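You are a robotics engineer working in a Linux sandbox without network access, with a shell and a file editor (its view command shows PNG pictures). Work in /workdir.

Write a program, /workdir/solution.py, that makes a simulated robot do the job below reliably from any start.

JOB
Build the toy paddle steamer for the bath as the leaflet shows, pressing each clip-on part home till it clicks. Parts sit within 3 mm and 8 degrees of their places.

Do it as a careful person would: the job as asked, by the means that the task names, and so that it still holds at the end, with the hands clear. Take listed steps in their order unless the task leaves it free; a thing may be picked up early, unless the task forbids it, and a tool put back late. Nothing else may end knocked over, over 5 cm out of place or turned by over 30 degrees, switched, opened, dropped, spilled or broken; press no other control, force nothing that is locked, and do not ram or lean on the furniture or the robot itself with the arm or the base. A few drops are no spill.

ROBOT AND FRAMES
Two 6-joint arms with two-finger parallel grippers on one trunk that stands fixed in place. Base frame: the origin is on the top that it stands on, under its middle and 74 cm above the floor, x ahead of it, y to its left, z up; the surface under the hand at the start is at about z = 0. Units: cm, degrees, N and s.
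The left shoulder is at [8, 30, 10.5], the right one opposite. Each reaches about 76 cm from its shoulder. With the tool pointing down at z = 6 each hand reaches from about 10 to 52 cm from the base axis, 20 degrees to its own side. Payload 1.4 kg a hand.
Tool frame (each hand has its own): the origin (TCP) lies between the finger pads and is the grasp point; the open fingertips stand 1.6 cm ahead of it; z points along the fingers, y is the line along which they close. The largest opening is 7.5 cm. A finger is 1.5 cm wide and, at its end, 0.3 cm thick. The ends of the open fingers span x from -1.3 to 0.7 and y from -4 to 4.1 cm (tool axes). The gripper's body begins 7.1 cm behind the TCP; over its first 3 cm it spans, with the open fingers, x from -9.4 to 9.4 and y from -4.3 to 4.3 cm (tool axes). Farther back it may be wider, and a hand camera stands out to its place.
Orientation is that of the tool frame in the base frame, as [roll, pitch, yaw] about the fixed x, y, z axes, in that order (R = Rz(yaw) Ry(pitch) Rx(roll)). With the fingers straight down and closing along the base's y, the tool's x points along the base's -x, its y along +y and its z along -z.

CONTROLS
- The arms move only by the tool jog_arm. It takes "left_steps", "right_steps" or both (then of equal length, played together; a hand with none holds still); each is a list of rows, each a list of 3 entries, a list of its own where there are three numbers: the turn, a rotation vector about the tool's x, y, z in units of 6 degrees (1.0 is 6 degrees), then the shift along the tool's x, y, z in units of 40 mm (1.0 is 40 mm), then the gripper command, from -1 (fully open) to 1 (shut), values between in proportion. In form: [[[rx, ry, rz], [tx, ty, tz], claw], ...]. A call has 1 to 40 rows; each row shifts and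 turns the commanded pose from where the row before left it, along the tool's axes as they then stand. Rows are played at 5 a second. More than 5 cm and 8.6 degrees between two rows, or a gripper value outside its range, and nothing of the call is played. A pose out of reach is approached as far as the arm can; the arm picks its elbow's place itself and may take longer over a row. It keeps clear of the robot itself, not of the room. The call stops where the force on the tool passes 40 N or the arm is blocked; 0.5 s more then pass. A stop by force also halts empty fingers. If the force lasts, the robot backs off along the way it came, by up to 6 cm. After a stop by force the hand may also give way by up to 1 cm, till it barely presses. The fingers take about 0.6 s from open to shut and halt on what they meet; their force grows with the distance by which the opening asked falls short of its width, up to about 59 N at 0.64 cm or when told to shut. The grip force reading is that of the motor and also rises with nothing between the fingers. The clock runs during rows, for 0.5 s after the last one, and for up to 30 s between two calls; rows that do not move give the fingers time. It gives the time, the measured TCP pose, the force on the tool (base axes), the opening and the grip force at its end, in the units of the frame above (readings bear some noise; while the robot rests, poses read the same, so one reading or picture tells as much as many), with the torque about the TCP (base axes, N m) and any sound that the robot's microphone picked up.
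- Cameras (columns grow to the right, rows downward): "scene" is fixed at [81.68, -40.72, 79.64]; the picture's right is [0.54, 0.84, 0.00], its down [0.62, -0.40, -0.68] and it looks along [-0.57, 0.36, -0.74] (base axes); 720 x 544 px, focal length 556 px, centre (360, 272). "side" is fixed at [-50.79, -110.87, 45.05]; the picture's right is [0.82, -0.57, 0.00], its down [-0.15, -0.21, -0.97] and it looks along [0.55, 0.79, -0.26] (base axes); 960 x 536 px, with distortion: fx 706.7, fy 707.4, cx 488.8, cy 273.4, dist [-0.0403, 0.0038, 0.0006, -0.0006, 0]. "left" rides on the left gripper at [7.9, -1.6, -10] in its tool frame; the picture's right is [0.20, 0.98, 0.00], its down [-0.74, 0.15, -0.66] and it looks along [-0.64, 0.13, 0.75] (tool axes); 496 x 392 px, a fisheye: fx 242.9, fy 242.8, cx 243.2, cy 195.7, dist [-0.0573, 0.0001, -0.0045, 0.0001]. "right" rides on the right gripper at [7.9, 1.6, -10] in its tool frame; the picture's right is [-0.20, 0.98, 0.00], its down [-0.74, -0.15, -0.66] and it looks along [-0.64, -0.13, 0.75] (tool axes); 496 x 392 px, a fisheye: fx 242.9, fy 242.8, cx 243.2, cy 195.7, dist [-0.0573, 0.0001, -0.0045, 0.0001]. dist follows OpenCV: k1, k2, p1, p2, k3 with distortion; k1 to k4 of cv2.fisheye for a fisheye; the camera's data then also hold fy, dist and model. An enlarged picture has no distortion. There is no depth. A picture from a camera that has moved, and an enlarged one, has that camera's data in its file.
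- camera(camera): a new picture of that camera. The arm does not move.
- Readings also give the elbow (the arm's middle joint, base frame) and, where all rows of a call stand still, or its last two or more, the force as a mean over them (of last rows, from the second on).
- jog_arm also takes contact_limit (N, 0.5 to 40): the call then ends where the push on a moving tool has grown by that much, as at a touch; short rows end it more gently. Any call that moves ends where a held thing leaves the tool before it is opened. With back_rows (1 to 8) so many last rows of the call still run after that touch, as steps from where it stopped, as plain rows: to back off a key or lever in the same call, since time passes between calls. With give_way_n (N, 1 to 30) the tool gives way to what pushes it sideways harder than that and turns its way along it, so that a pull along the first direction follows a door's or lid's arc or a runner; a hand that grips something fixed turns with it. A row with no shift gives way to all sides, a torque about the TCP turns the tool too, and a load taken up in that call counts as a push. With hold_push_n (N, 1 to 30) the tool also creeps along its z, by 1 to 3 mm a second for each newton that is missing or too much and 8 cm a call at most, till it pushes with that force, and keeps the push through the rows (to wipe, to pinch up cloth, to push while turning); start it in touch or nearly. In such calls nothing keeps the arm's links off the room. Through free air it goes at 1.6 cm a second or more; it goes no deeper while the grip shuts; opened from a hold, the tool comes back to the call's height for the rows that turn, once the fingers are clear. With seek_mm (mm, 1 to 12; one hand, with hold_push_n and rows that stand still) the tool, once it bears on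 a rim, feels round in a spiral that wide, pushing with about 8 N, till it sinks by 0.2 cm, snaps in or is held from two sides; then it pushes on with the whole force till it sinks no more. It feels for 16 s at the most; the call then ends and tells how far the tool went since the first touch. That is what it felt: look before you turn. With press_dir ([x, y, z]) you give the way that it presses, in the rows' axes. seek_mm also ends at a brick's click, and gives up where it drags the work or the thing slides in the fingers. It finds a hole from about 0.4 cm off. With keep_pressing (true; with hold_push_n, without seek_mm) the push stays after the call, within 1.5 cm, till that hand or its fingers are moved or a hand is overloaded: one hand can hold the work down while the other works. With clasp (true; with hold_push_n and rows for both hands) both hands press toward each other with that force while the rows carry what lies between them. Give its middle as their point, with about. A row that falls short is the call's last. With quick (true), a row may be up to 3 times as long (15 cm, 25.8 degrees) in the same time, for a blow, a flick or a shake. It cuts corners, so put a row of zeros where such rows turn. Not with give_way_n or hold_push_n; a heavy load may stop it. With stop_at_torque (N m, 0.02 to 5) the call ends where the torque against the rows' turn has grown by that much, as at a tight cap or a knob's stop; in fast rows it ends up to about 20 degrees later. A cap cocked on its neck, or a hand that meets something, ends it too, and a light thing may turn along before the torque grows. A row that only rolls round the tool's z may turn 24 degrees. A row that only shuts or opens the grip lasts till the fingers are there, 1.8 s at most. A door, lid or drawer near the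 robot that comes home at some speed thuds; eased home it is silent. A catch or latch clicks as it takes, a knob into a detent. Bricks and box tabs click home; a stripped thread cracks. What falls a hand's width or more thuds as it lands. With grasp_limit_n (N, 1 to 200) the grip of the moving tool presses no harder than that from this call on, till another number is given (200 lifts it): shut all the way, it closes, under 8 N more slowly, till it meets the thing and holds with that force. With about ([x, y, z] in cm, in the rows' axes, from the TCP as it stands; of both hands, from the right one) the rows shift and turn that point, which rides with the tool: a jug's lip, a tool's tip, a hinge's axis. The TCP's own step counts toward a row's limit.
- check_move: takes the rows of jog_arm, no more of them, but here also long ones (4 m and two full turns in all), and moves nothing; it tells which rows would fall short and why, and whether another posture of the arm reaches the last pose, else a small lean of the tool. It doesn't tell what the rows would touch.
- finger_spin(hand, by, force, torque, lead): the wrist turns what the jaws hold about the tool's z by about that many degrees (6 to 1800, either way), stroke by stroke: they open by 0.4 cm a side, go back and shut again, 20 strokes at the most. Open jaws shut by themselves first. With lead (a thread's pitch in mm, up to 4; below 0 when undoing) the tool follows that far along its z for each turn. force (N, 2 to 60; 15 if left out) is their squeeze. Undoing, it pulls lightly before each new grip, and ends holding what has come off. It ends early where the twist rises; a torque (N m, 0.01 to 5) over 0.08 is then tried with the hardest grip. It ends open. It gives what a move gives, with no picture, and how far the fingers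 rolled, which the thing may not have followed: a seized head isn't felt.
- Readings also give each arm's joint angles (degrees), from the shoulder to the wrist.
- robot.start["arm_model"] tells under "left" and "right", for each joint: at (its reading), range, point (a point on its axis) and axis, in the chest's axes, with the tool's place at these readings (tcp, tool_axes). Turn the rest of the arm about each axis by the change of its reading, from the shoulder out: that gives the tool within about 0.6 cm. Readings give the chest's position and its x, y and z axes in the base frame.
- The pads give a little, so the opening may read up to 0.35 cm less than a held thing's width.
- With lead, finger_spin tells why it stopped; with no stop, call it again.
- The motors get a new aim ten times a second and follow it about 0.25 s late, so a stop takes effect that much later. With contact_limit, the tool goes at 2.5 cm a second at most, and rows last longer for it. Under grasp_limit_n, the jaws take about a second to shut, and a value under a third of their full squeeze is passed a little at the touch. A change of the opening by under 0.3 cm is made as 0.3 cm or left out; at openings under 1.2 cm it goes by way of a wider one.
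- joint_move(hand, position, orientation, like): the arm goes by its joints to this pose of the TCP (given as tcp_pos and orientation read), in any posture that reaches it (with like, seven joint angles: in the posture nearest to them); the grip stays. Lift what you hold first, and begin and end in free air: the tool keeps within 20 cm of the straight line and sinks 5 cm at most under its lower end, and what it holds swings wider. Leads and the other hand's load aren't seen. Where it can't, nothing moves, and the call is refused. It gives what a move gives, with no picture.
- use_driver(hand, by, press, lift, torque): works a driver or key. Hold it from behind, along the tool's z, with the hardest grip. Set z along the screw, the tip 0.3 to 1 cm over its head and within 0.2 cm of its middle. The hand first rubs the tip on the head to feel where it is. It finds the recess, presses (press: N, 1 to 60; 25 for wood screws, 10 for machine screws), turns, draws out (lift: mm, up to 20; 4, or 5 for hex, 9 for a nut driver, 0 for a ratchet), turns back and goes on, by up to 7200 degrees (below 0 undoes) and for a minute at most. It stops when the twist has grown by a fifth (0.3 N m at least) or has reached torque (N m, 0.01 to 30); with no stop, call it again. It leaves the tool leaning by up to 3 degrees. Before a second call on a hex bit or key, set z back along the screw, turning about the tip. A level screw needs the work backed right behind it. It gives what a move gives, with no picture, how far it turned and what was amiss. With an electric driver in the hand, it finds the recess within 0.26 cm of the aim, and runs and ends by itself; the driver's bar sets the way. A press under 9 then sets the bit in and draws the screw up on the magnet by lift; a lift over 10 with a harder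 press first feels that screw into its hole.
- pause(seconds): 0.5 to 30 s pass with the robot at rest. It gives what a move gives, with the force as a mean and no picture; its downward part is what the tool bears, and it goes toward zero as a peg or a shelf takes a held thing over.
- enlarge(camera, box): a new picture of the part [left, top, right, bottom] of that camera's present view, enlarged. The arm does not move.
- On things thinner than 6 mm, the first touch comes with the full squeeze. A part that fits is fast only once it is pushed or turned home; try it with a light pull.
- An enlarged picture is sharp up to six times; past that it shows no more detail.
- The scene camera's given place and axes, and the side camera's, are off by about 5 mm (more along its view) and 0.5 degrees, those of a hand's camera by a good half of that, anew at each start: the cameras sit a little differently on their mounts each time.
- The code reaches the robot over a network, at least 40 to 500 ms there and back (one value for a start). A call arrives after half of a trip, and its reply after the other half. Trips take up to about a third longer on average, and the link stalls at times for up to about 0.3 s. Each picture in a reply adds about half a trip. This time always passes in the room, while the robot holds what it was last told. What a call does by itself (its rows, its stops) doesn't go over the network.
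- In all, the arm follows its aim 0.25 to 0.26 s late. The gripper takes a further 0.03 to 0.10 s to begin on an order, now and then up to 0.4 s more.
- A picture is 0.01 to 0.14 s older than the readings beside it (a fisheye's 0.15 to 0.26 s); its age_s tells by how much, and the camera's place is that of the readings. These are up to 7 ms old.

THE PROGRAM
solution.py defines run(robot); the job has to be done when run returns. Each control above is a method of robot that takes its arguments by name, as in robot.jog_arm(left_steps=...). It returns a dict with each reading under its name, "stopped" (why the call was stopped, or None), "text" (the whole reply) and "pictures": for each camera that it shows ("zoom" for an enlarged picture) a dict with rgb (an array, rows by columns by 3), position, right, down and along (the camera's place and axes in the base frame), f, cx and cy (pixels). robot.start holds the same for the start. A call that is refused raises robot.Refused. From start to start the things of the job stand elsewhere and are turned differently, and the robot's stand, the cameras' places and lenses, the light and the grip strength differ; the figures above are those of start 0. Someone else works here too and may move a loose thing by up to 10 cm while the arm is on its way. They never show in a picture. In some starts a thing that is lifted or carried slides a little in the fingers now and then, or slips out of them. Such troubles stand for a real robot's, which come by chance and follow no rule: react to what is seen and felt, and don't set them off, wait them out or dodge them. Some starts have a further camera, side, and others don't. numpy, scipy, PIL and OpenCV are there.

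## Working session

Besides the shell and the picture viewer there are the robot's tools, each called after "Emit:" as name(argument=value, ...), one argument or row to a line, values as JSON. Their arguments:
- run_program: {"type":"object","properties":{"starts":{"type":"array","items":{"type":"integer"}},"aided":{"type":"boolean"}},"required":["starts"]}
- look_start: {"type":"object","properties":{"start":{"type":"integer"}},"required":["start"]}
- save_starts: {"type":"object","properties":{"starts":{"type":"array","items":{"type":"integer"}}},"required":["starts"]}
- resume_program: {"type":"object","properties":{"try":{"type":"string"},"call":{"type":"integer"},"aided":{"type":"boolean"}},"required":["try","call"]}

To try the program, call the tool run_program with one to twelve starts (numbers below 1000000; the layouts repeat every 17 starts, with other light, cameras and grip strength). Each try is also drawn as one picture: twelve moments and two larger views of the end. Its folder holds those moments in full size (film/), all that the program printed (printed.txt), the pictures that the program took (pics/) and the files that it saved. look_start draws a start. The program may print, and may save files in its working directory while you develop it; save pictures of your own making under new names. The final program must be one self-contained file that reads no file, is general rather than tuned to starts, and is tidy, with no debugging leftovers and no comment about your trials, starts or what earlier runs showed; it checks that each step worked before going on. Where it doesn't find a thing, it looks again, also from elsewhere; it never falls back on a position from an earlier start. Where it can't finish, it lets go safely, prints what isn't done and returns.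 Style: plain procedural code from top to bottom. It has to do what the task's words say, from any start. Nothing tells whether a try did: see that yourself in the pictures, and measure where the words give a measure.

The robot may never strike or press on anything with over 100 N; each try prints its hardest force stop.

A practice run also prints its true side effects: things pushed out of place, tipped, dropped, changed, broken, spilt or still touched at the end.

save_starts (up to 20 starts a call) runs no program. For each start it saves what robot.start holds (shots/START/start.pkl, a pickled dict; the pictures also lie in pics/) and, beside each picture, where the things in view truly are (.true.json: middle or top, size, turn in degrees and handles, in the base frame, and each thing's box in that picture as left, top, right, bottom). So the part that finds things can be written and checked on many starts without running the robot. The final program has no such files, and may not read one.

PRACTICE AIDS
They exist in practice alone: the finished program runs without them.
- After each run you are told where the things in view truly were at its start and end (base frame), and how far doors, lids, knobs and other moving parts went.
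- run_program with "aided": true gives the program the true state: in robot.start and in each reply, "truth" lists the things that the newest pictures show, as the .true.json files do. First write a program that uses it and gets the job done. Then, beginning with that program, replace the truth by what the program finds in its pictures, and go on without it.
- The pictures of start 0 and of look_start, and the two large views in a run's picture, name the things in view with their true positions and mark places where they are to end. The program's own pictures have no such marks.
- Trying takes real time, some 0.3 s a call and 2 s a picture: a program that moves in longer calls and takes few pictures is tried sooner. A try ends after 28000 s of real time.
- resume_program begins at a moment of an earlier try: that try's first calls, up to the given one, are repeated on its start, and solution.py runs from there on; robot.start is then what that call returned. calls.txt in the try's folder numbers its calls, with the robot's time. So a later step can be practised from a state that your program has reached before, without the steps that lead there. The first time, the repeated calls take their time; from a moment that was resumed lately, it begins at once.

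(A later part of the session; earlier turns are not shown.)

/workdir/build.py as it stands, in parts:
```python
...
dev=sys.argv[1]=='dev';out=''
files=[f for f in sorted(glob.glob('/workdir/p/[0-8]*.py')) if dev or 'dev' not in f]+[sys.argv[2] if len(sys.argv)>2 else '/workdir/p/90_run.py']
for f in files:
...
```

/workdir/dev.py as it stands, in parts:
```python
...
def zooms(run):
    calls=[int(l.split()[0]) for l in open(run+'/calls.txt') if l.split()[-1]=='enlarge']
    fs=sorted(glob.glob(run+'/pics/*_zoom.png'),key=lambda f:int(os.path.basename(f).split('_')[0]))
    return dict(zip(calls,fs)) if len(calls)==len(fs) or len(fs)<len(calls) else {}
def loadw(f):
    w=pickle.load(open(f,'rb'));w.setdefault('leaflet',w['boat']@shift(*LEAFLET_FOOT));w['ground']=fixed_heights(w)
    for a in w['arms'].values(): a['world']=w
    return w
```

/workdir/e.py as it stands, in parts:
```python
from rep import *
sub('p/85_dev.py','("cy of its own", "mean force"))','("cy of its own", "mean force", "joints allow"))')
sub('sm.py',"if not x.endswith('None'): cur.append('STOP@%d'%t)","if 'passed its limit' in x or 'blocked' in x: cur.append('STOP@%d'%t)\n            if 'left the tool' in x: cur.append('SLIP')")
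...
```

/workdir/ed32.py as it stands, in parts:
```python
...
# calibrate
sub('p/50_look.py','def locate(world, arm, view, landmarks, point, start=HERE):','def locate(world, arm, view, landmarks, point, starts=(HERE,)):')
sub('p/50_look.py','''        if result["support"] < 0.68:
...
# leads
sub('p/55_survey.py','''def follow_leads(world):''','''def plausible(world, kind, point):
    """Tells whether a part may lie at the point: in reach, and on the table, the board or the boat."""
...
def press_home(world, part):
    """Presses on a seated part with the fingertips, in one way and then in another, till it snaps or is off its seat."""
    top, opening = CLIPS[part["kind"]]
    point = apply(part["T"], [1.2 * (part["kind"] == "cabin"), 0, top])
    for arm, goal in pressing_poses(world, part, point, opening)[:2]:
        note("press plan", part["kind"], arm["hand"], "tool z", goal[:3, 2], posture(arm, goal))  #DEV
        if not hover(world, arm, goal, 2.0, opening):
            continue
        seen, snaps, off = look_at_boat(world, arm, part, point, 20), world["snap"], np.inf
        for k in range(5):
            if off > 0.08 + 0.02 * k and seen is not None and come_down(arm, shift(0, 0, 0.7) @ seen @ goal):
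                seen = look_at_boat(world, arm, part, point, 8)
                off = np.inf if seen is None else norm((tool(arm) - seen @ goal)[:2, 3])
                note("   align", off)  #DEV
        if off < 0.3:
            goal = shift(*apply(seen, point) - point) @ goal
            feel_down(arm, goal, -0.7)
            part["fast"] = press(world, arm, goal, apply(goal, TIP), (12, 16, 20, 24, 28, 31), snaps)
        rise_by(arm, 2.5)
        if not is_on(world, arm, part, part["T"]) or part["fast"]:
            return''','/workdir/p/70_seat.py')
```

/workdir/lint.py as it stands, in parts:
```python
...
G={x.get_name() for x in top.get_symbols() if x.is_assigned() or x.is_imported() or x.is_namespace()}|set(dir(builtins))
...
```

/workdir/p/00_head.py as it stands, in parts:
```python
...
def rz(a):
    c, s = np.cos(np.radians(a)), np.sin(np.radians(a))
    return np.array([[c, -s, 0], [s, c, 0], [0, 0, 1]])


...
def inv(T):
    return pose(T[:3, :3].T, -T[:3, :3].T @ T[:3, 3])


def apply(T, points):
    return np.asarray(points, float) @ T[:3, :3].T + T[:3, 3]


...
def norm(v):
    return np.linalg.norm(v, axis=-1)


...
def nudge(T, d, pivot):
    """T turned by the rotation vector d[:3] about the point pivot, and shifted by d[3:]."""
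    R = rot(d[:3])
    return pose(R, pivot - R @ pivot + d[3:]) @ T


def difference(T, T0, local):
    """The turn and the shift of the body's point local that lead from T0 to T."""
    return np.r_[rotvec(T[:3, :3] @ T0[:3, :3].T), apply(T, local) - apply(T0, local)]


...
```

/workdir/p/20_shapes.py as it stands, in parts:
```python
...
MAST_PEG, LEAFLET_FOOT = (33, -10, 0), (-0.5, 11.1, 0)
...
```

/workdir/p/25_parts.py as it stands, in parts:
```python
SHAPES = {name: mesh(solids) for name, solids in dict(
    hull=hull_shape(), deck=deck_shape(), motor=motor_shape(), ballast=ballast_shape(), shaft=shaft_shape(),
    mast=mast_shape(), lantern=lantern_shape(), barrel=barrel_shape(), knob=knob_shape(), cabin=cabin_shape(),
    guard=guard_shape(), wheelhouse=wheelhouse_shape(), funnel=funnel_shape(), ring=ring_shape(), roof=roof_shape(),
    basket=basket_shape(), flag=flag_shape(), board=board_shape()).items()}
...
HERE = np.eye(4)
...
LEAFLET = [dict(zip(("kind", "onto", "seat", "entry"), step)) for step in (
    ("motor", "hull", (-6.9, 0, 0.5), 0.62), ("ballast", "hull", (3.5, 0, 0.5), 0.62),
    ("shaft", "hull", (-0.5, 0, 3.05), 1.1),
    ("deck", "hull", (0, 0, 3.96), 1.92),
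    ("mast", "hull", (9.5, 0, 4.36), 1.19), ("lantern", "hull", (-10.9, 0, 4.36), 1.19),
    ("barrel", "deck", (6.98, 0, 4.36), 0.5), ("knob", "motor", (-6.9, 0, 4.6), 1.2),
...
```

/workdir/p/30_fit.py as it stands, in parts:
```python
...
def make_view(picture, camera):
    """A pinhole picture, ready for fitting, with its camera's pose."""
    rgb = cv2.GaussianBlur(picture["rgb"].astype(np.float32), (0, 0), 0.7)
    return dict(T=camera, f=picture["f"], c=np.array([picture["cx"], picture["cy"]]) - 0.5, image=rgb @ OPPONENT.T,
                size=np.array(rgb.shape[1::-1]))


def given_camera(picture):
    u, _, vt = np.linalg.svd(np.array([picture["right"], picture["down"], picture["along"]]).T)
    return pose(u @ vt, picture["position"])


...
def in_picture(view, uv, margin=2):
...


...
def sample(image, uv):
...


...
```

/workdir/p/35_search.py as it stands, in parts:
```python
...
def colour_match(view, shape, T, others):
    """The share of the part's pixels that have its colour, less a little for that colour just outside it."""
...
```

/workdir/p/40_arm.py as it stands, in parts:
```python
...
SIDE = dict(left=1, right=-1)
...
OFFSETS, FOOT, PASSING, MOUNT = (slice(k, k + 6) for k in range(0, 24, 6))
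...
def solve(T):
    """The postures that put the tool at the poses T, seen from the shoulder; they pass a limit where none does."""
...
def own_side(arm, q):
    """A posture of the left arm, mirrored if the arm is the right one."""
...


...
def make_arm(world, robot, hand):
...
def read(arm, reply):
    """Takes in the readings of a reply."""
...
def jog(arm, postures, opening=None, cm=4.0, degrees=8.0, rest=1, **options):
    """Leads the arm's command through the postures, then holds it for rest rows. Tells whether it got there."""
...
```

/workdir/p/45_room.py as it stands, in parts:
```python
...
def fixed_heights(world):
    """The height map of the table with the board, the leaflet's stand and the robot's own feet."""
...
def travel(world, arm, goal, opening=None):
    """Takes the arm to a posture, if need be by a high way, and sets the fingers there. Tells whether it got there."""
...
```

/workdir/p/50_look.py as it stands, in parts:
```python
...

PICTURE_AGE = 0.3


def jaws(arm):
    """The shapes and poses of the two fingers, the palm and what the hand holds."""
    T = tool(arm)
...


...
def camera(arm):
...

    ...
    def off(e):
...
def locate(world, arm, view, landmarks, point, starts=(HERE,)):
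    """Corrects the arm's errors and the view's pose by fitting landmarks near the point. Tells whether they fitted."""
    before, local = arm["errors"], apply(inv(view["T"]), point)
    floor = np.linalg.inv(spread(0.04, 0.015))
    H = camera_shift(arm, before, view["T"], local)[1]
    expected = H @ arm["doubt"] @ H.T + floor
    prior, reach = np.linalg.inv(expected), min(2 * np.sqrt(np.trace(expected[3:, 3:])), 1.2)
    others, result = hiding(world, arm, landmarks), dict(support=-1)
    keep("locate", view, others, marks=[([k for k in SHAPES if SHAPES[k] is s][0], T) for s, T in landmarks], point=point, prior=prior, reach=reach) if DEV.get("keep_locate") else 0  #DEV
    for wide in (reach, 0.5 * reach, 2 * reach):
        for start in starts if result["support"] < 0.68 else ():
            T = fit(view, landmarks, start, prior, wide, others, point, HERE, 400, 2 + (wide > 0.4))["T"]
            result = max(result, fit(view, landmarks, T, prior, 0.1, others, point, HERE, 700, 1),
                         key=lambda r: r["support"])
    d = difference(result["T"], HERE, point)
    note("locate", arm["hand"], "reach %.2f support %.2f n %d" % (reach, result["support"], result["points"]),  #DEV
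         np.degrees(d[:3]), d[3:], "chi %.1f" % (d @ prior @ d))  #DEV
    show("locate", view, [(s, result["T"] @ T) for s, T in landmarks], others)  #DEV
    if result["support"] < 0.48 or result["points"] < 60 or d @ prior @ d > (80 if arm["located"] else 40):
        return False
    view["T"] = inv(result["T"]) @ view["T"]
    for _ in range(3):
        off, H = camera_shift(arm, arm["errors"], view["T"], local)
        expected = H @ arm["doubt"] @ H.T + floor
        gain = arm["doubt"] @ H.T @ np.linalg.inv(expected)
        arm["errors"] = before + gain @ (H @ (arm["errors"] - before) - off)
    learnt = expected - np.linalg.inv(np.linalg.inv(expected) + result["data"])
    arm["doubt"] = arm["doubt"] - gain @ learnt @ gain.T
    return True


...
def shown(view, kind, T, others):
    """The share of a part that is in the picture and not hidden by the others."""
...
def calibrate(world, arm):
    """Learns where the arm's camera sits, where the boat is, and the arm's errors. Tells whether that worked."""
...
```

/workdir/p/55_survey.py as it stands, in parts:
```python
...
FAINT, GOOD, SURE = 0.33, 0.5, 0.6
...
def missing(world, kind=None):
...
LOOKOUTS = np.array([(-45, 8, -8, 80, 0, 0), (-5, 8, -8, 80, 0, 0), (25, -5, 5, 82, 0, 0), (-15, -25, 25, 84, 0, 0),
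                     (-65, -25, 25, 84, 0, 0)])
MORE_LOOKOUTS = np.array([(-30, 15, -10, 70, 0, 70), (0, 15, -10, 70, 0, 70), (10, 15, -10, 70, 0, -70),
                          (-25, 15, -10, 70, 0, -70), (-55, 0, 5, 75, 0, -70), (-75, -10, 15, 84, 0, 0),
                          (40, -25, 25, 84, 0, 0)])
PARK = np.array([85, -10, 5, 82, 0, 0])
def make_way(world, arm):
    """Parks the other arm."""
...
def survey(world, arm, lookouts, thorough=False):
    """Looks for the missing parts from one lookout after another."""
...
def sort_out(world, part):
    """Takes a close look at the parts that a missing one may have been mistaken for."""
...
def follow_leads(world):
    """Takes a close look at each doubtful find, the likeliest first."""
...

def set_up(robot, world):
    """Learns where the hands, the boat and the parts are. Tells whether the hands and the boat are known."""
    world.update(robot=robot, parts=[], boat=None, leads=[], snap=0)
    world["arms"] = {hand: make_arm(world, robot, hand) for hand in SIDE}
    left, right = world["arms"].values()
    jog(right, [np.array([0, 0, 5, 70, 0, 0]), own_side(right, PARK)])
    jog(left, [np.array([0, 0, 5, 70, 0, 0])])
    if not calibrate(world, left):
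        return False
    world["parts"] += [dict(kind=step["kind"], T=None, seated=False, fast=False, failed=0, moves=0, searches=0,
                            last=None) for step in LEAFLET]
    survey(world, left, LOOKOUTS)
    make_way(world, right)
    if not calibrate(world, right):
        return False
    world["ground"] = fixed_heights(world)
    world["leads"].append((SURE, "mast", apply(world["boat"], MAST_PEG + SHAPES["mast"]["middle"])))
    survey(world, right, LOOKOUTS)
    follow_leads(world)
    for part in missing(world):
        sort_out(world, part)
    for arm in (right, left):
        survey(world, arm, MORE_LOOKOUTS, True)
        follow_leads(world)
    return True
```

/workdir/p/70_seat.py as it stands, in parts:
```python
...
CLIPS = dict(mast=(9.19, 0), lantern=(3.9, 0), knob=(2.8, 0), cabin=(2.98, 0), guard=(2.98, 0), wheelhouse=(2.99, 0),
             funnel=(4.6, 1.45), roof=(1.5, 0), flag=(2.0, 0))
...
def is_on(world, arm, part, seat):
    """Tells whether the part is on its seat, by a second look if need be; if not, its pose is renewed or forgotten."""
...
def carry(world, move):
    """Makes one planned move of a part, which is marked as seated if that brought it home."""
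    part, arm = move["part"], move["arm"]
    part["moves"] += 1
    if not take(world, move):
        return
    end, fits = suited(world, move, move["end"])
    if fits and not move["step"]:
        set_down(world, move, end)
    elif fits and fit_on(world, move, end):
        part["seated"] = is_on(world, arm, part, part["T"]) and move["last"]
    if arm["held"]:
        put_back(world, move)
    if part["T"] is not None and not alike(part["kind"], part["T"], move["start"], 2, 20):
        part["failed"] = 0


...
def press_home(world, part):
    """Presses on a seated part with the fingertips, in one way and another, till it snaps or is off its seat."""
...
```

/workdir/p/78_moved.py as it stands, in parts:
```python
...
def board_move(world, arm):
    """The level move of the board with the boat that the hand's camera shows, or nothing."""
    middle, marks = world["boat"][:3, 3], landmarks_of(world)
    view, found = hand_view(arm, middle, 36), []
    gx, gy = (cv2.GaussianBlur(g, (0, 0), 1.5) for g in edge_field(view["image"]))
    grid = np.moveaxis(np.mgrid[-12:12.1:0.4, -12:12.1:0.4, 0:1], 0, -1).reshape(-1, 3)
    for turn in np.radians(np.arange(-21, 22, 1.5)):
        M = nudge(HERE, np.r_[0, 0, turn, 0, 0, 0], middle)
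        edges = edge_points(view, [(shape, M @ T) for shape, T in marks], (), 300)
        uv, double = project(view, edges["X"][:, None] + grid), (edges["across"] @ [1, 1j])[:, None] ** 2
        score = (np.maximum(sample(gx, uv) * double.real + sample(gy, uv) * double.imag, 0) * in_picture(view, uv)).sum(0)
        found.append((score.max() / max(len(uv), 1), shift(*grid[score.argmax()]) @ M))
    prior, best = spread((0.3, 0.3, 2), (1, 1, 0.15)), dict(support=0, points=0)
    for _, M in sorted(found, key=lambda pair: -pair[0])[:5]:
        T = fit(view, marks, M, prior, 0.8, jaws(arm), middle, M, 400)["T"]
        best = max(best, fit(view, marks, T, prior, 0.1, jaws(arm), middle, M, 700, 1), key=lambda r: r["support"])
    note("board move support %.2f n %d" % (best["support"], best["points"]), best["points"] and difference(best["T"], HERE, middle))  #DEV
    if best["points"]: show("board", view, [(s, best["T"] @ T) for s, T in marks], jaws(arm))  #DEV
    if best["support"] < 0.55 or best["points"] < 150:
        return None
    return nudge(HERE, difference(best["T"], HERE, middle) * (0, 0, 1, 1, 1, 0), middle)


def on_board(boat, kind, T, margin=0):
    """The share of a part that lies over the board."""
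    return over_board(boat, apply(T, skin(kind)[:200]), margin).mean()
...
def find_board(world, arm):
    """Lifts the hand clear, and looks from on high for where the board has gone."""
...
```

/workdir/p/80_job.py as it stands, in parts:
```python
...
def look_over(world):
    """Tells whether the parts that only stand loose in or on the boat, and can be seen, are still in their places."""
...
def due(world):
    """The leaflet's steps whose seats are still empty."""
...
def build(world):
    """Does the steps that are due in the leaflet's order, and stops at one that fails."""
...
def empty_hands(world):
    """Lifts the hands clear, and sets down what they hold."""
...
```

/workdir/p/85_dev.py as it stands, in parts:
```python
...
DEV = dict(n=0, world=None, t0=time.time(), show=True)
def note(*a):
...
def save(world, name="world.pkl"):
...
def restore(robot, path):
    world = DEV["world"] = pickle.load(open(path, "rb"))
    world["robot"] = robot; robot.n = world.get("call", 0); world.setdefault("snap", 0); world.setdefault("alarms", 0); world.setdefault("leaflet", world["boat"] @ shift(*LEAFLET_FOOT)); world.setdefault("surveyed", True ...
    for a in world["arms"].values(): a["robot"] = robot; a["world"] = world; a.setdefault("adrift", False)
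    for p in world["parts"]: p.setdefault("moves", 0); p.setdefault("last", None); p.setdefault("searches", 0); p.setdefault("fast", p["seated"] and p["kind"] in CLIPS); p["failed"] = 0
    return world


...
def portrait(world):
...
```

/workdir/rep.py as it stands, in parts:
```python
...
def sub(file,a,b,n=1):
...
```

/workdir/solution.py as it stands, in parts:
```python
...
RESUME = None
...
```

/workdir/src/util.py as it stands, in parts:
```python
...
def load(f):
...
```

```bash
cd /workdir; python - <<'EOF'
from rep import *
sub('p/50_look.py','''PICTURE_AGE = 0.3

''','''PICTURE_AGE, MOST_ALARMS = 0.3, 4


class BoardMoved(Exception):
    """A hand's camera doesn't show the board and the boat where they should be."""

''')
sub('p/50_look.py','''    """Corrects the arm's errors and the view's pose by fitting landmarks near the point. Tells whether they fitted."""
''','''    """Corrects the arm's errors and the view's pose by fitting landmarks near the point. Tells whether they fitted.

    If the board is among them and in plain view, but doesn't fit, what the arm is doing is broken off.
    """
''')
sub('p/50_look.py','''(80 if arm["located"] else 40):
        return False
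''','''(80 if arm["located"] else 40):
        in_view = arm["located"] and result["points"] > 100 and landmarks[-1][0] is SHAPES["board"]
        if in_view and len(world["alarms"]) < MOST_ALARMS:
            world["alarms"].append(arm)
            raise BoardMoved("the board is not where it was")
        return False
''')
s=open('p/55_survey.py').read()
s=s[:s.index('def set_up')]+'''def set_up(robot, world):
    """Learns where the left hand and the boat are. Tells whether that worked."""
    world.update(robot=robot, parts=[], boat=None, leads=[], alarms=[], snap=0, surveyed=False)
    world["arms"] = {hand: make_arm(world, robot, hand) for hand in SIDE}
    left, right = world["arms"].values()
    jog(right, [np.array([0, 0, 5, 70, 0, 0]), own_side(right, PARK)])
    jog(left, [np.array([0, 0, 5, 70, 0, 0])])
    if not calibrate(world, left):
        return False
    world["parts"] += [dict(kind=step["kind"], T=None, seated=False, fast=False, failed=0, moves=0, searches=0,
                            last=None) for step in LEAFLET]
    return True


def take_stock(world):
    """Learns where the right hand and the loose parts are. Tells whether the hand is known."""
    left, right = world["arms"].values()
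    survey(world, left, LOOKOUTS)
    make_way(world, right)
    if not right["located"] and not calibrate(world, right):
        return False
    world["ground"] = fixed_heights(world)
    world["leads"].append((SURE, "mast", apply(world["boat"], MAST_PEG + SHAPES["mast"]["middle"])))
    survey(world, right, LOOKOUTS)
    follow_leads(world)
    for part in missing(world):
        sort_out(world, part)
    for arm in (right, left):
        survey(world, arm, MORE_LOOKOUTS, True)
        follow_leads(world)
    return True


'''
open('p/55_survey.py','w').write(s)
open('p/90_run.py','w').write('''def recover(world, trouble):
    """Puts things straight after the work was broken off."""
    if isinstance(trouble, BoardMoved):
        find_board(world, world["alarms"][-1])
    empty_hands(world)
    for part in world["parts"]:
        if part["seated"] and part["kind"] in CLIPS and not part["fast"]:
            press_home(world, part)
    look_over(world)


def run(robot):
    world, trouble, rounds = {}, None, 0
    DEV["world"] = world; world["arms"] = {"left": dict(reply=robot.start)}  #DEV
    if RESUME: world = restore(robot, RESUME[0])  #DEV
    if RESUME: globals()["set_up"] = lambda *a: True  #DEV
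    if not set_up(robot, world):
        print("Not done: the boat was not found, so nothing is built.")
        return
    while rounds < 3 + len(world["alarms"]):
        rounds += 1
        try:
            if trouble:
                recover(world, trouble)
            trouble, world["surveyed"] = None, world["surveyed"] or take_stock(world)
            if world["surveyed"] and due(world):
                build(world)
                look_over(world)
        except (BoardMoved, robot.Refused, ValueError) as caught:
            print("Broken off:", caught)
            import traceback; note(traceback.format_exc())  #DEV
            trouble = caught
        if RESUME and not trouble: break  #DEV
    world["alarms"] += [None] * MOST_ALARMS
    if trouble:
        empty_hands(world)
    save(world, "w19.pkl"); portrait(world)  #DEV
    for arm in world["arms"].values():
        travel(world, arm, own_side(arm, PARK))
    for step in due(world):
        print(f"Not done: the {step['kind']} is not on the {step['onto']}.")
    for part in world["parts"]:
        if part["seated"] and part["kind"] in CLIPS and not part["fast"]:
            print(f"Not sure: the {part['kind']} is in its place, but did not click.")
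''')
sub('p/85_dev.py','world.setdefault("alarms", 0)','world.setdefault("alarms", [])')
EOF
grep -h "locate" runs/03[345]_*/log.txt | grep -v pic | awk '{for(i=1;i<=NF;i++){if($i=="support")s=$(i+1);if($i=="n")n=$(i+1);if($i=="chi")c=$(i+1)}; if((s<0.52||c>50)&&n>60) print}' | wc -l
for r in runs/03[45]_*; do grep -H "locate" $r/log.txt | grep -v pic | awk '{for(i=1;i<=NF;i++){if($i=="support")s=$(i+1);if($i=="n")n=$(i+1);if($i=="chi")c=$(i+1)}; if((s<0.52||c>45)&&n>60) print}' | head -4 | cut -c1-160; done
```

```text
155
runs/034_start142/log.txt: 105.6 #78 c19 locate right reach 0.64 support 0.82 n 673 [-0.57 -0.6  -0.63] [-0.81  0.09 -0.01] chi 51.0
runs/034_start270/log.txt: 926.1 #697 c100 locate right reach 0.44 support 0.80 n 564 [ 0.83  1.08 -0.24] [-0.06 -0.1   0.32] chi 45.3
runs/034_start301/log.txt:3209.8 #1940 c291 locate left reach 0.11 support 0.77 n 363 [-0.07  0.12  0.37] [ 0.12  0.03 -0.02] chi 49.1
runs/034_start301/log.txt:3287.5 #1987 c295 locate right reach 0.09 support 0.68 n 368 [-0.22 -0.26  0.41] [ 0.   -0.06  0.04] chi 73.1
runs/034_start301/log.txt:3298.2 #1991 c296 locate right reach 0.09 support 0.77 n 325 [-0.03  0.07  0.66] [0.03 0.01 0.04] chi 79.1
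runs/034_start301/log.txt:3302.5 #1995 c297 locate right reach 0.09 support 0.76 n 389 [ 0.02 -0.    0.45] [-0.01 -0.09  0.01] chi 47.9
runs/035_start377/log.txt: 570.6 #398 c40 locate left reach 0.09 support 0.76 n 388 [-0.09  0.11 -0.35] [-0.08  0.06  0.01] chi 49.1
runs/035_start396/log.txt: 223.1 #172 c33 locate right reach 0.43 support 0.74 n 979 [ 1.3  -0.41  0.29] [-0.15 -0.19 -0.2 ] chi 61.7
runs/035_start396/log.txt: 688.1 #481 c73 locate left reach 0.40 support 0.20 n 273 [ 0.11  0.14 -0.48] [ 0.01 -0.15  0.16] chi 9.8
runs/035_start396/log.txt: 693.8 #485 c73 locate left reach 0.40 support 0.21 n 251 [-0.15  0.13  0.08] [-0.06  0.    0.26] chi 6.4
runs/035_start396/log.txt: 700.4 #488 c74 locate left reach 0.42 support 0.19 n 614 [-0.47  0.04  0.11] [-0.16 -0.44  0.  ] chi 16.5
runs/035_start416/log.txt: 115.9 #102 c23 locate right reach 0.64 support 0.80 n 700 [-0.47 -0.61 -0.54] [-0.81  0.2   0.09] chi 50.6
runs/035_start436/log.txt: 109.8 #76 c16 locate right reach 0.63 support 0.79 n 621 [-0.95 -0.48 -0.86] [-0.78  0.27  0.15] chi 61.7
runs/035_start436/log.txt:1442.6 #912 c135 locate left reach 0.40 support 0.78 n 347 [-1.2  -0.76  0.2 ] [ 0.31 -0.32  0.24] chi 61.3
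runs/035_start436/log.txt:2361.7 #1463 c184 locate right reach 0.40 support 0.72 n 1013 [ 0.7  -0.12 -0.56] [0.45 0.48 0.42] chi 56.4
runs/035_start482/log.txt:  99.2 #95 c22 locate right reach 0.64 support 0.80 n 657 [-0.66 -0.89 -0.64] [-0.65  0.31 -0.07] chi 54.6
runs/035_start482/log.txt: 658.1 #528 c62 locate right reach 0.43 support 0.49 n 392 [-0.03  0.01  0.02] [-0.04 -0.    0.08] chi 0.6
runs/035_start500/log.txt:2027.6 #1453 c188 locate left reach 0.09 support 0.71 n 354 [ 0.12  0.11 -0.3 ] [-0.11  0.    0.07] chi 45.3
runs/035_start541/log.txt: 431.3 #260 c31 locate left reach 0.40 support 0.76 n 486 [0.73 0.51 0.01] [-0.26  0.63 -0.01] chi 45.5
runs/035_start541/log.txt: 804.4 #464 c55 locate left reach 0.42 support 0.76 n 990 [-0.41  1.49  0.04] [ 0.18 -0.04 -0.23] chi 56.7
runs/035_start541/log.txt:2051.2 #1146 c126 locate right reach 0.09 support 0.73 n 345 [ 0.22  0.51 -0.08] [ 0.02  0.09 -0.13] chi 54.7
```

```bash
cd /workdir; python - <<'EOF'
from rep import *
sub('p/50_look.py','PICTURE_AGE, MOST_ALARMS = 0.3, 4','PICTURE_AGE = 0.3')
sub('p/50_look.py','''    if result["support"] < 0.48 or result["points"] < 60 or d @ prior @ d > (80 if arm["located"] else 40):
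        in_view = arm["located"] and result["points"] > 100 and landmarks[-1][0] is SHAPES["board"]
        if in_view and len(world["alarms"]) < MOST_ALARMS:
            world["alarms"].append(arm)
            raise BoardMoved("the board is not where it was")
        return False
''','''    in_view = arm["located"] and result["points"] > 100 and landmarks[-1][0] is SHAPES["board"]
    if in_view and world["alarms_left"] and (result["support"] < 0.44 or d @ prior @ d > 150):
        world.update(alarms_left=world["alarms_left"] - 1, astray=arm)
        raise BoardMoved("the board is not where it was")
    if result["support"] < 0.48 or result["points"] < 60 or d @ prior @ d > (80 if arm["located"] else 40):
        return False
''')
sub('p/55_survey.py','alarms=[], snap=0','alarms_left=4, snap=0')
sub('p/85_dev.py','world.setdefault("alarms", [])','world.setdefault("alarms_left", 4)')
open('p/90_run.py','w').write('''def recover(world):
    """Puts things straight after the work was broken off."""
    if "astray" in world:
        find_board(world, world.pop("astray"))
    empty_hands(world)
    for part in world["parts"]:
        if part["seated"] and part["kind"] in CLIPS and not part["fast"]:
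            press_home(world, part)
    look_over(world)


def run(robot):
    world, tries, broken_off = {}, 3, False
    DEV["world"] = world; world["arms"] = {"left": dict(reply=robot.start)}  #DEV
    if RESUME: world = restore(robot, RESUME[0]); tries = 1  #DEV
    if RESUME: globals()["set_up"] = lambda *a: True  #DEV
    if not set_up(robot, world):
        print("Not done: the boat was not found, so nothing is built.")
        return
    while tries:
        try:
            if broken_off:
                recover(world)
            world["surveyed"] = world["surveyed"] or take_stock(world)
            if world["surveyed"] and due(world):
                build(world)
                look_over(world)
            tries, broken_off = tries - 1, False
        except (BoardMoved, robot.Refused, ValueError) as trouble:
            print("Broken off:", trouble)
            import traceback; note(traceback.format_exc())  #DEV
            tries, broken_off = tries - (not isinstance(trouble, BoardMoved)), True
    world["alarms_left"] = 0
    if broken_off:
        empty_hands(world)
    save(world, "w19.pkl"); portrait(world)  #DEV
    for arm in world["arms"].values():
        travel(world, arm, own_side(arm, PARK))
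    for step in due(world):
        print(f"Not done: the {step['kind']} is not on the {step['onto']}.")
    for part in world["parts"]:
        if part["seated"] and part["kind"] in CLIPS and not part["fast"]:
            print(f"Not sure: the {part['kind']} is in its place, but did not click.")
''')
sub('p/70_seat.py','''        part["seated"] = is_on(world, arm, part, part["T"]) and move["last"]
''','''        part["seated"] = move["last"]
        part["seated"] &= is_on(world, arm, part, part["T"])
''')
sub('p/78_moved.py','''        score = (np.maximum(sample(gx, uv) * double.real + sample(gy, uv) * double.imag, 0) * in_picture(view, uv)).sum(0)
''','''        score = np.maximum(sample(gx, uv) * double.real + sample(gy, uv) * double.imag, 0)
        score = (score * in_picture(view, uv)).sum(0)
''')
EOF
python build.py dev
cat > t58.py <<'EOF'
# board_move on real wide pictures, with the world displaced at random
from dev import *
import dev
rng=np.random.default_rng(int(sys.argv[1]));G=board_move.__globals__
runs=sorted(glob.glob('runs/035_*'))[int(sys.argv[1])::2]
for run in runs:
    if '396' in run or '377' in run: continue
    Z=zooms(run);log=open(run+'/log.txt').read()
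    for k in (0,3,5,9,13,18):
        w=loadw(run+'/w%02d.pkl'%k);c0=w['call'];n=0
        for m in re.finditer(r'#(\d+) c\d+ locate (\w+) reach (\S+) support (\S+) n (\d+)',log):
            c=int(m[1])
            if not c0<c<c0+14 or c not in Z or n: continue
            p=load(Z[c])
            if p['f']>330: continue
            arm=w['arms'][m[2]];arm['q']=solve(inv(arm['shoulder'])@given_camera(p)@inv(arm['camera']));arm['errors'][PASSING]=0;arm['gap']=4
            v=make_view(p,camera(arm));mid=w['boat'][:3,3]
            if shown(v,'hull',w['boat'],[])<.9: continue
            n=1;G['hand_view']=lambda *a:v
            a=rng.uniform(0,360);M=nudge(HERE,np.r_[0,0,np.radians(rng.uniform(-12,12)),rng.uniform(3,10)*rz(a)[:,0]],mid)
            w['boat']=inv(M)@w['boat']
            for part in w['parts']:
                if part['seated']: part['T']=inv(M)@part['T']
            t=time.time();DEV['verbose']=False;R=board_move(w,arm)
            print(run[5:],k,c,'dist %.0f h %.0f'%(norm(v['T'][:3,3]-mid),v['T'][2,3]),'NONE' if R is None else (np.degrees(difference(R@inv(M),HERE,mid)[2]).round(2),difference(R@inv(M),HERE,mid)[3:5]),'%.1fs'%(time.time()-t))
EOF
python t58.py 0 > /tmp/a1.txt 2>&1 & python t58.py 1 > /tmp/a2.txt 2>&1; wait; cat /tmp/a1.txt /tmp/a2.txt
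```

```text
3047 lines
035_start340 0 111 dist 44 h 19 (np.float64(-0.22), array([-0.21,  0.37])) 2.9s
035_start340 3 258 dist 30 h 15 (np.float64(0.64), array([-0.28, -0.13])) 2.5s
035_start340 5 377 dist 54 h 6 (np.float64(-28.09), array([  7.66, -10.84])) 1.8s
035_start340 9 584 dist 36 h 16 (np.float64(-0.27), array([ 0.2, -0.2])) 2.3s
035_start340 13 828 dist 25 h 21 (np.float64(-0.13), array([0.06, 0.14])) 2.7s
035_start340 18 1079 dist 36 h 16 (np.float64(-0.22), array([-0.14,  0.18])) 2.5s
035_start416 9 601 dist 38 h 13 (np.float64(-0.3), array([-0.09, -0.02])) 2.0s
035_start416 18 1108 dist 35 h 14 (np.float64(0.02), array([0.06, 0.07])) 2.4s
035_start454 0 134 dist 32 h 16 (np.float64(-0.06), array([-0.15, -0.11])) 2.8s
035_start454 3 322 dist 35 h 14 (np.float64(0.07), array([-0.13, -0.13])) 2.7s
035_start454 5 610 dist 52 h 7 (np.float64(0.31), array([0.11, 0.99])) 1.9s
035_start454 13 1066 dist 29 h 13 (np.float64(-0.09), array([ 0.07, -0.16])) 2.4s
035_start482 3 238 dist 31 h 15 (np.float64(-0.02), array([-0.11, -0.03])) 2.4s
035_start482 5 331 dist 40 h 7 (np.float64(8.55), array([ 12.72, -16.99])) 2.0s
035_start482 13 765 dist 30 h 12 (np.float64(-0.13), array([0.15, 0.01])) 2.1s
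035_start514 0 141 dist 49 h 17 (np.float64(-0.22), array([-0.03,  0.04])) 2.6s
035_start514 3 350 dist 24 h 17 (np.float64(-0.2), array([ 0.03, -0.33])) 2.8s
035_start514 13 896 dist 26 h 18 (np.float64(-0.15), array([ 0.06, -0.12])) 2.5s
035_start514 18 1173 dist 32 h 15 (np.float64(-0.1), array([0.03, 0.22])) 2.4s
035_start359 0 117 dist 51 h 11 (np.float64(0.88), array([0.03, 0.33])) 2.4s
035_start359 3 295 dist 24 h 17 (np.float64(-0.03), array([-0.15, -0.  ])) 2.8s
035_start359 5 402 dist 52 h 7 (np.float64(0.09), array([ 0.08, -0.06])) 1.9s
035_start359 9 648 dist 39 h 19 (np.float64(-0.1), array([-0.19, -0.12])) 2.6s
035_start436 0 113 dist 32 h 16 (np.float64(-0.34), array([-0.22, -0.13])) 2.9s
035_start436 3 714 dist 35 h 15 (np.float64(-0.26), array([-0.08, -0.1 ])) 2.7s
035_start436 9 1046 dist 37 h 15 (np.float64(0.08), array([-0.12, -0.03])) 2.2s
035_start469 0 97 dist 43 h 14 (np.float64(10.03), array([  3.79, -23.09])) 2.3s
035_start469 3 288 dist 24 h 16 (np.float64(0.48), array([-0.07, -0.2 ])) 2.8s
035_start469 9 633 dist 39 h 18 (np.float64(0.01), array([-0.26, -0.07])) 2.6s
035_start469 18 1049 dist 38 h 14 (np.float64(0.0), array([-0.02,  0.02])) 2.5s
035_start500 0 92 dist 42 h 18 (np.float64(0.05), array([0.09, 0.02])) 2.7s
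035_start500 3 466 dist 23 h 14 (np.float64(-0.05), array([-0.23, -0.16])) 2.5s
035_start500 9 827 dist 37 h 13 (np.float64(-0.11), array([-0.15, -0.08])) 1.9s
035_start500 18 1345 dist 30 h 15 (np.float64(0.04), array([ 0.08, -0.04])) 2.6s
035_start541 0 117 dist 42 h 17 (np.float64(-0.17), array([-0.06,  0.03])) 2.8s
035_start541 3 267 dist 34 h 17 (np.float64(-0.64), array([-0.39,  0.01])) 2.7s
035_start541 9 580 dist 38 h 15 NONE 2.2s
```

```bash
cd /workdir; python - <<'EOF'
from rep import *
sub('p/78_moved.py','''    if best["support"] < 0.55 or best["points"] < 150:
        return None
''','''    if best["support"] < 0.55 or best["points"] < 150:
        return None
    hull, *rest = [(shape, best["T"] @ T) for shape, T in marks]
    note("   blue", colour_match(view, *hull, rest + jaws(arm)))  #DEV
    if colour_match(view, *hull, rest + jaws(arm))[0] < 0.35:
        return None
''')
EOF
sed -i "s/DEV\['verbose'\]=False;R=/DEV['verbose']=True;R=/" t58.py
cat > t59.py <<'EOF'
from dev import *
G=board_move.__globals__;run='runs/035_start396';Z=zooms(run);log=open(run+'/log.txt').read();DEV['verbose']=True
n=0
for m in re.finditer(r'#(\d+) c\d+ locate (\w+) reach (\S+) support (\S+) n (\d+)',log):
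    c=int(m[1])
    if c<480 or c not in Z: continue
    p=load(Z[c])
    if p['f']>400: continue
    w=loadw(run+'/w03.pkl');arm=w['arms'][m[2]];arm['q']=solve(inv(arm['shoulder'])@given_camera(p)@inv(arm['camera']));arm['errors'][PASSING]=0;arm['gap']=4
    v=make_view(p,camera(arm));mid=w['boat'][:3,3];G['hand_view']=lambda *a:v
    R=board_move(w,arm);n+=1
    print(c,m[2],'dist %.0f h %.0f'%(norm(v['T'][:3,3]-mid),v['T'][2,3]),'NONE' if R is None else (np.degrees(difference(R,HERE,mid)[2]).round(2),difference(R,HERE,mid)[3:5]))
    if n>13: break
EOF
(python t58.py 0; python t58.py 1) 2>&1 | cut -c1-100 | paste - - - > /tmp/a1.txt & python t59.py > /tmp/a2.txt 2>&1; wait; cut -c1-230 /tmp/a1.txt; cat /tmp/a2.txt
```

```text
board move support 0.78 n 470 [ 0.01 -0.01 -0.1  -2.1  -2.31 -0.19]	   blue (np.float32(0.79875), 0.0)	035_start340 0 111 dist 44 h 19 (np.float64(-0.22), array([-0.21,  0.37])) 2.9s
board move support 0.62 n 374 [ 0.    0.    0.14  9.1  -0.38  0.32]	   blue (np.float32(0.6401322), np.float32(0.08509871))	035_start340 3 258 dist 30 h 15 (np.float64(0.64), array([-0.28, -0.13])) 2.6s
board move support 0.55 n 316 [  0.01   0.    -0.39   1.95 -14.54  -0.34]	   blue (np.float32(0.44044116), 0.0)	035_start340 5 377 dist 54 h 6 (np.float64(-28.09), array([  7.66, -10.84])) 1.8s
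board move support 0.76 n 151 [ 0.    0.01  0.13  2.78 -1.76  0.06]	   blue (np.float32(0.00039159067), 0.0)	035_start340 9 584 dist 36 h 16 NONE 2.4s
board move support 0.79 n 419 [ 0.    0.02 -0.2   6.26 -5.09  0.3 ]	   blue (0.0, 0.0)	035_start340 13 828 dist 25 h 21 NONE 2.8s
board move support 0.84 n 173 [ 0.01 -0.    0.15  3.8   5.71 -0.22]	   blue (0.0, 0.0)	035_start340 18 1079 dist 36 h 16 NONE 2.5s
board move support 0.70 n 194 [ 0.    0.02 -0.04 -1.17  2.99  0.09]	   blue (np.float32(0.28334397), 0.0)	035_start416 9 601 dist 38 h 13 NONE 1.9s
board move support 0.77 n 388 [ 0.   -0.    0.07  5.77  4.98 -0.11]	   blue (np.float32(0.59038013), 0.0)	035_start416 18 1108 dist 35 h 14 (np.float64(0.02), array([0.06, 0.07])) 2.4s
board move support 0.67 n 540 [ 0.   -0.01 -0.05 -7.29 -7.09  0.09]	   blue (np.float32(0.051485285), 0.0)	035_start454 0 134 dist 32 h 16 NONE 2.9s
board move support 0.68 n 565 [ 0.   -0.    0.08  7.27 -1.61 -0.02]	   blue (np.float32(0.21137547), 0.0)	035_start454 3 322 dist 35 h 14 NONE 2.8s
board move support 0.73 n 384 [ 0.01 -0.   -0.04 -1.21 -2.73  0.17]	   blue (np.float32(0.5576758), np.float32(1.7633067e-06))	035_start454 5 610 dist 52 h 7 (np.float64(0.31), array([0.11, 0.99])) 2.0s
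board move support 0.75 n 382 [-0.    0.    0.01 -0.9  -5.24 -0.12]	   blue (np.float32(0.52117443), 0.0)	035_start454 13 1066 dist 29 h 13 (np.float64(-0.09), array([ 0.07, -0.16])) 2.4s
board move support 0.65 n 431 [-0.    0.    0.16 -9.35  2.35  0.05]	   blue (np.float32(0.6631925), 0.0)	035_start482 3 238 dist 31 h 15 (np.float64(-0.02), array([-0.11, -0.03])) 2.5s
board move support 0.56 n 278 [  0.01  -0.01   0.18   9.55 -12.8    0.01]	   blue (np.float32(0.3258911), 0.0)	035_start482 5 331 dist 40 h 7 NONE 2.0s
board move support 0.74 n 291 [-0.    0.01 -0.07 -4.38 -3.51 -0.12]	   blue (np.float32(0.42940083), 0.0)	035_start482 13 765 dist 30 h 12 (np.float64(-0.13), array([0.15, 0.01])) 2.0s
board move support 0.65 n 558 [-0.01  0.   -0.12  6.14 -3.97  0.13]	   blue (np.float32(0.32014707), 0.0)	035_start514 0 141 dist 49 h 17 NONE 2.7s
board move support 0.67 n 420 [ 0.01  0.    0.14  7.91  2.9  -0.04]	   blue (np.float32(0.8427183), np.float32(0.22773848))	035_start514 3 350 dist 24 h 17 (np.float64(-0.2), array([ 0.03, -0.33])) 2.9s
board move support 0.74 n 345 [ 0.   -0.    0.16  0.82  3.21  0.16]	   blue (np.float32(0.33012444), 0.0)	035_start514 13 896 dist 26 h 18 NONE 2.6s
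board move support 0.83 n 189 [ 0.01  0.   -0.15 -3.88  4.98 -0.19]	   blue (np.float32(0.4757814), 0.0)	035_start514 18 1173 dist 32 h 15 (np.float64(-0.1), array([0.03, 0.22])) 2.6s
board move support 0.61 n 575 [ 0.01 -0.02  0.2  -3.95  0.78 -0.07]	   blue (np.float32(0.5654216), 0.0)	035_start359 0 117 dist 51 h 11 (np.float64(0.88), array([0.03, 0.33])) 2.4s
board move support 0.69 n 416 [-0.    0.   -0.08  5.64 -1.44 -0.02]	   blue (np.float32(0.7614942), np.float32(0.14884697))	035_start359 3 295 dist 24 h 17 (np.float64(-0.03), array([-0.15, -0.  ])) 2.8s
board move support 0.76 n 394 [-0.   -0.   -0.04  3.52 -5.98 -0.08]	   blue (np.float32(0.5749532), 0.0)	035_start359 5 402 dist 52 h 7 (np.float64(0.09), array([ 0.08, -0.06])) 2.0s
board move support 0.59 n 433 [-0.    0.    0.1   6.57  0.33 -0.35]	   blue (np.float32(0.0), 0.0)	035_start359 9 648 dist 39 h 19 NONE 2.7s
board move support 0.70 n 517 [-0.    0.    0.11 -2.12  4.62  0.13]	   blue (0.0, 0.0)	035_start436 0 113 dist 32 h 16 NONE 2.9s
board move support 0.74 n 451 [-0.   -0.   -0.16 -5.84  0.71  0.13]	   blue (0.0, 0.0)	035_start436 3 714 dist 35 h 15 NONE 2.7s
board move support 0.72 n 159 [ 0.    0.01 -0.1   1.46  8.07 -0.02]	   blue (np.float32(0.2299104), 0.0)	035_start436 9 1046 dist 37 h 15 NONE 2.2s
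board move support 0.55 n 324 [ -0.    -0.01   0.17   1.86 -13.42  -0.2 ]	   blue (np.float32(1.549978e-05), 0.0)	035_start469 0 97 dist 43 h 14 NONE 2.2s
board move support 0.65 n 453 [ 0.    0.    0.1   6.34 -2.44 -0.05]	   blue (np.float32(0.78159934), np.float32(0.12962863))	035_start469 3 288 dist 24 h 16 (np.float64(0.48), array([-0.07, -0.2 ])) 2.8s
board move support 0.74 n 453 [ 0.    0.   -0.14 -3.26  9.25 -0.1 ]	   blue (np.float32(0.2718202), 0.0)	035_start469 9 633 dist 39 h 18 NONE 2.7s
board move support 0.80 n 418 [-0.    0.   -0.16 -7.13 -1.89 -0.06]	   blue (np.float32(0.5062913), 0.0)	035_start469 18 1049 dist 38 h 14 (np.float64(0.0), array([-0.02,  0.02])) 2.5s
board move support 0.75 n 496 [ 0.   -0.01  0.05  1.22 -9.34  0.06]	   blue (np.float32(0.6290386), 0.0)	035_start500 0 92 dist 42 h 18 (np.float64(0.05), array([0.09, 0.02])) 2.8s
board move support 0.65 n 411 [ 0.    0.    0.01  5.81  1.3  -0.13]	   blue (np.float32(0.84070134), np.float32(0.1256402))	035_start500 3 466 dist 23 h 14 (np.float64(-0.05), array([-0.23, -0.16])) 2.5s
board move support 0.76 n 216 [ 0.    0.01  0.06  8.33  2.85 -0.06]	   blue (np.float32(0.4789818), 0.0)	035_start500 9 827 dist 37 h 13 (np.float64(-0.11), array([-0.15, -0.08])) 1.9s
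board move support 0.79 n 418 [-0.    0.01 -0.1  -6.8  -5.65 -0.05]	   blue (np.float32(0.49762282), 0.0)	035_start500 18 1345 dist 30 h 15 (np.float64(0.04), array([ 0.08, -0.04])) 2.7s
board move support 0.71 n 741 [-0.   -0.    0.   -8.32 -0.42  0.08]	   blue (np.float32(0.85367495), np.float32(0.0037175182))	035_start541 0 117 dist 42 h 17 (np.float64(-0.17), array([-0.06,  0.03])) 2.9s
board move support 0.73 n 463 [-0.    0.02  0.12  5.06  5.57  0.16]	   blue (np.float32(0.52994496), np.float32(2.631495e-12))	035_start541 3 267 dist 34 h 17 (np.float64(-0.64), array([-0.39,  0.01])) 2.8s
board move support 0.37 n 195 [ 0.    0.    0.18 11.91 12.81 -0.06]	035_start541 9 580 dist 38 h 15 NONE 2.1s	
board move support 0.40 n 588 [-0.01  0.   -0.04  8.75  2.4   0.13]
481 left dist 21 h 19 NONE
board move support 0.37 n 500 [-0.01 -0.   -0.14  8.   -9.67  0.06]
485 left dist 21 h 19 NONE
board move support 0.20 n 706 [  0.    -0.     0.01 -11.77  -2.86  -0.26]
488 left dist 22 h 18 NONE
board move support 0.69 n 679 [ 0.    0.01 -0.02  7.49  1.53 -0.07]
   blue (np.float32(0.4351037), np.float32(0.010221789))
506 right dist 24 h 23 (np.float64(-1.4), array([7.49, 1.53]))
board move support 0.68 n 675 [ 0.    0.   -0.02  7.49  1.5  -0.05]
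   blue (np.float32(0.43248612), np.float32(0.15681544))
510 right dist 24 h 23 (np.float64(-1.4), array([7.49, 1.5 ]))
board move support 0.76 n 616 [-0.    0.01 -0.02  7.62  1.67 -0.14]
   blue (np.float32(0.7939846), np.float32(0.025039693))
514 right dist 25 h 25 (np.float64(-1.19), array([7.62, 1.67]))
board move support 0.69 n 707 [-0.    0.   -0.02  7.65  1.51  0.04]
   blue (np.float32(0.59924), np.float32(0.10878892))
518 right dist 29 h 25 (np.float64(-1.42), array([7.65, 1.51]))
board move support 0.68 n 716 [-0.    0.   -0.02  7.65  1.53  0.03]
   blue (np.float32(0.600166), np.float32(0.012332854))
522 right dist 29 h 25 (np.float64(-1.41), array([7.65, 1.53]))
board move support 0.76 n 623 [-0.    0.01 -0.02  7.47  1.84 -0.16]
   blue (np.float32(0.80871636), np.float32(0.019982202))
526 right dist 25 h 25 (np.float64(-0.95), array([7.47, 1.84]))
board move support 0.68 n 658 [ 0.    0.   -0.02  7.42  1.71  0.06]
   blue (np.float32(0.45143357), np.float32(0.24064685))
530 right dist 24 h 23 (np.float64(-1.11), array([7.42, 1.71]))
board move support 0.67 n 665 [ 0.    0.01 -0.02  7.56  1.53 -0.07]
   blue (np.float32(0.53911966), np.float32(0.0045366148))
535 right dist 22 h 22 (np.float64(-1.37), array([7.56, 1.53]))
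board move support 0.66 n 606 [-0.   -0.   -0.02  7.73  1.22 -0.07]
   blue (np.float32(0.81176454), np.float32(0.33008024))
540 left dist 29 h 21 (np.float64(-1.09), array([7.73, 1.22]))
board move support 0.73 n 580 [-0.01  0.01 -0.02  7.42  1.61 -0.03]
   blue (np.float32(0.69851804), np.float32(0.026903428))
543 left dist 30 h 22 (np.float64(-1.2), array([7.42, 1.61]))
board move support 0.66 n 661 [ 0.    0.01 -0.02  7.53  1.55 -0.07]
   blue (np.float32(0.523162), np.float32(0.04579075))
549 right dist 21 h 22 (np.float64(-1.34), array([7.53, 1.55]))
```

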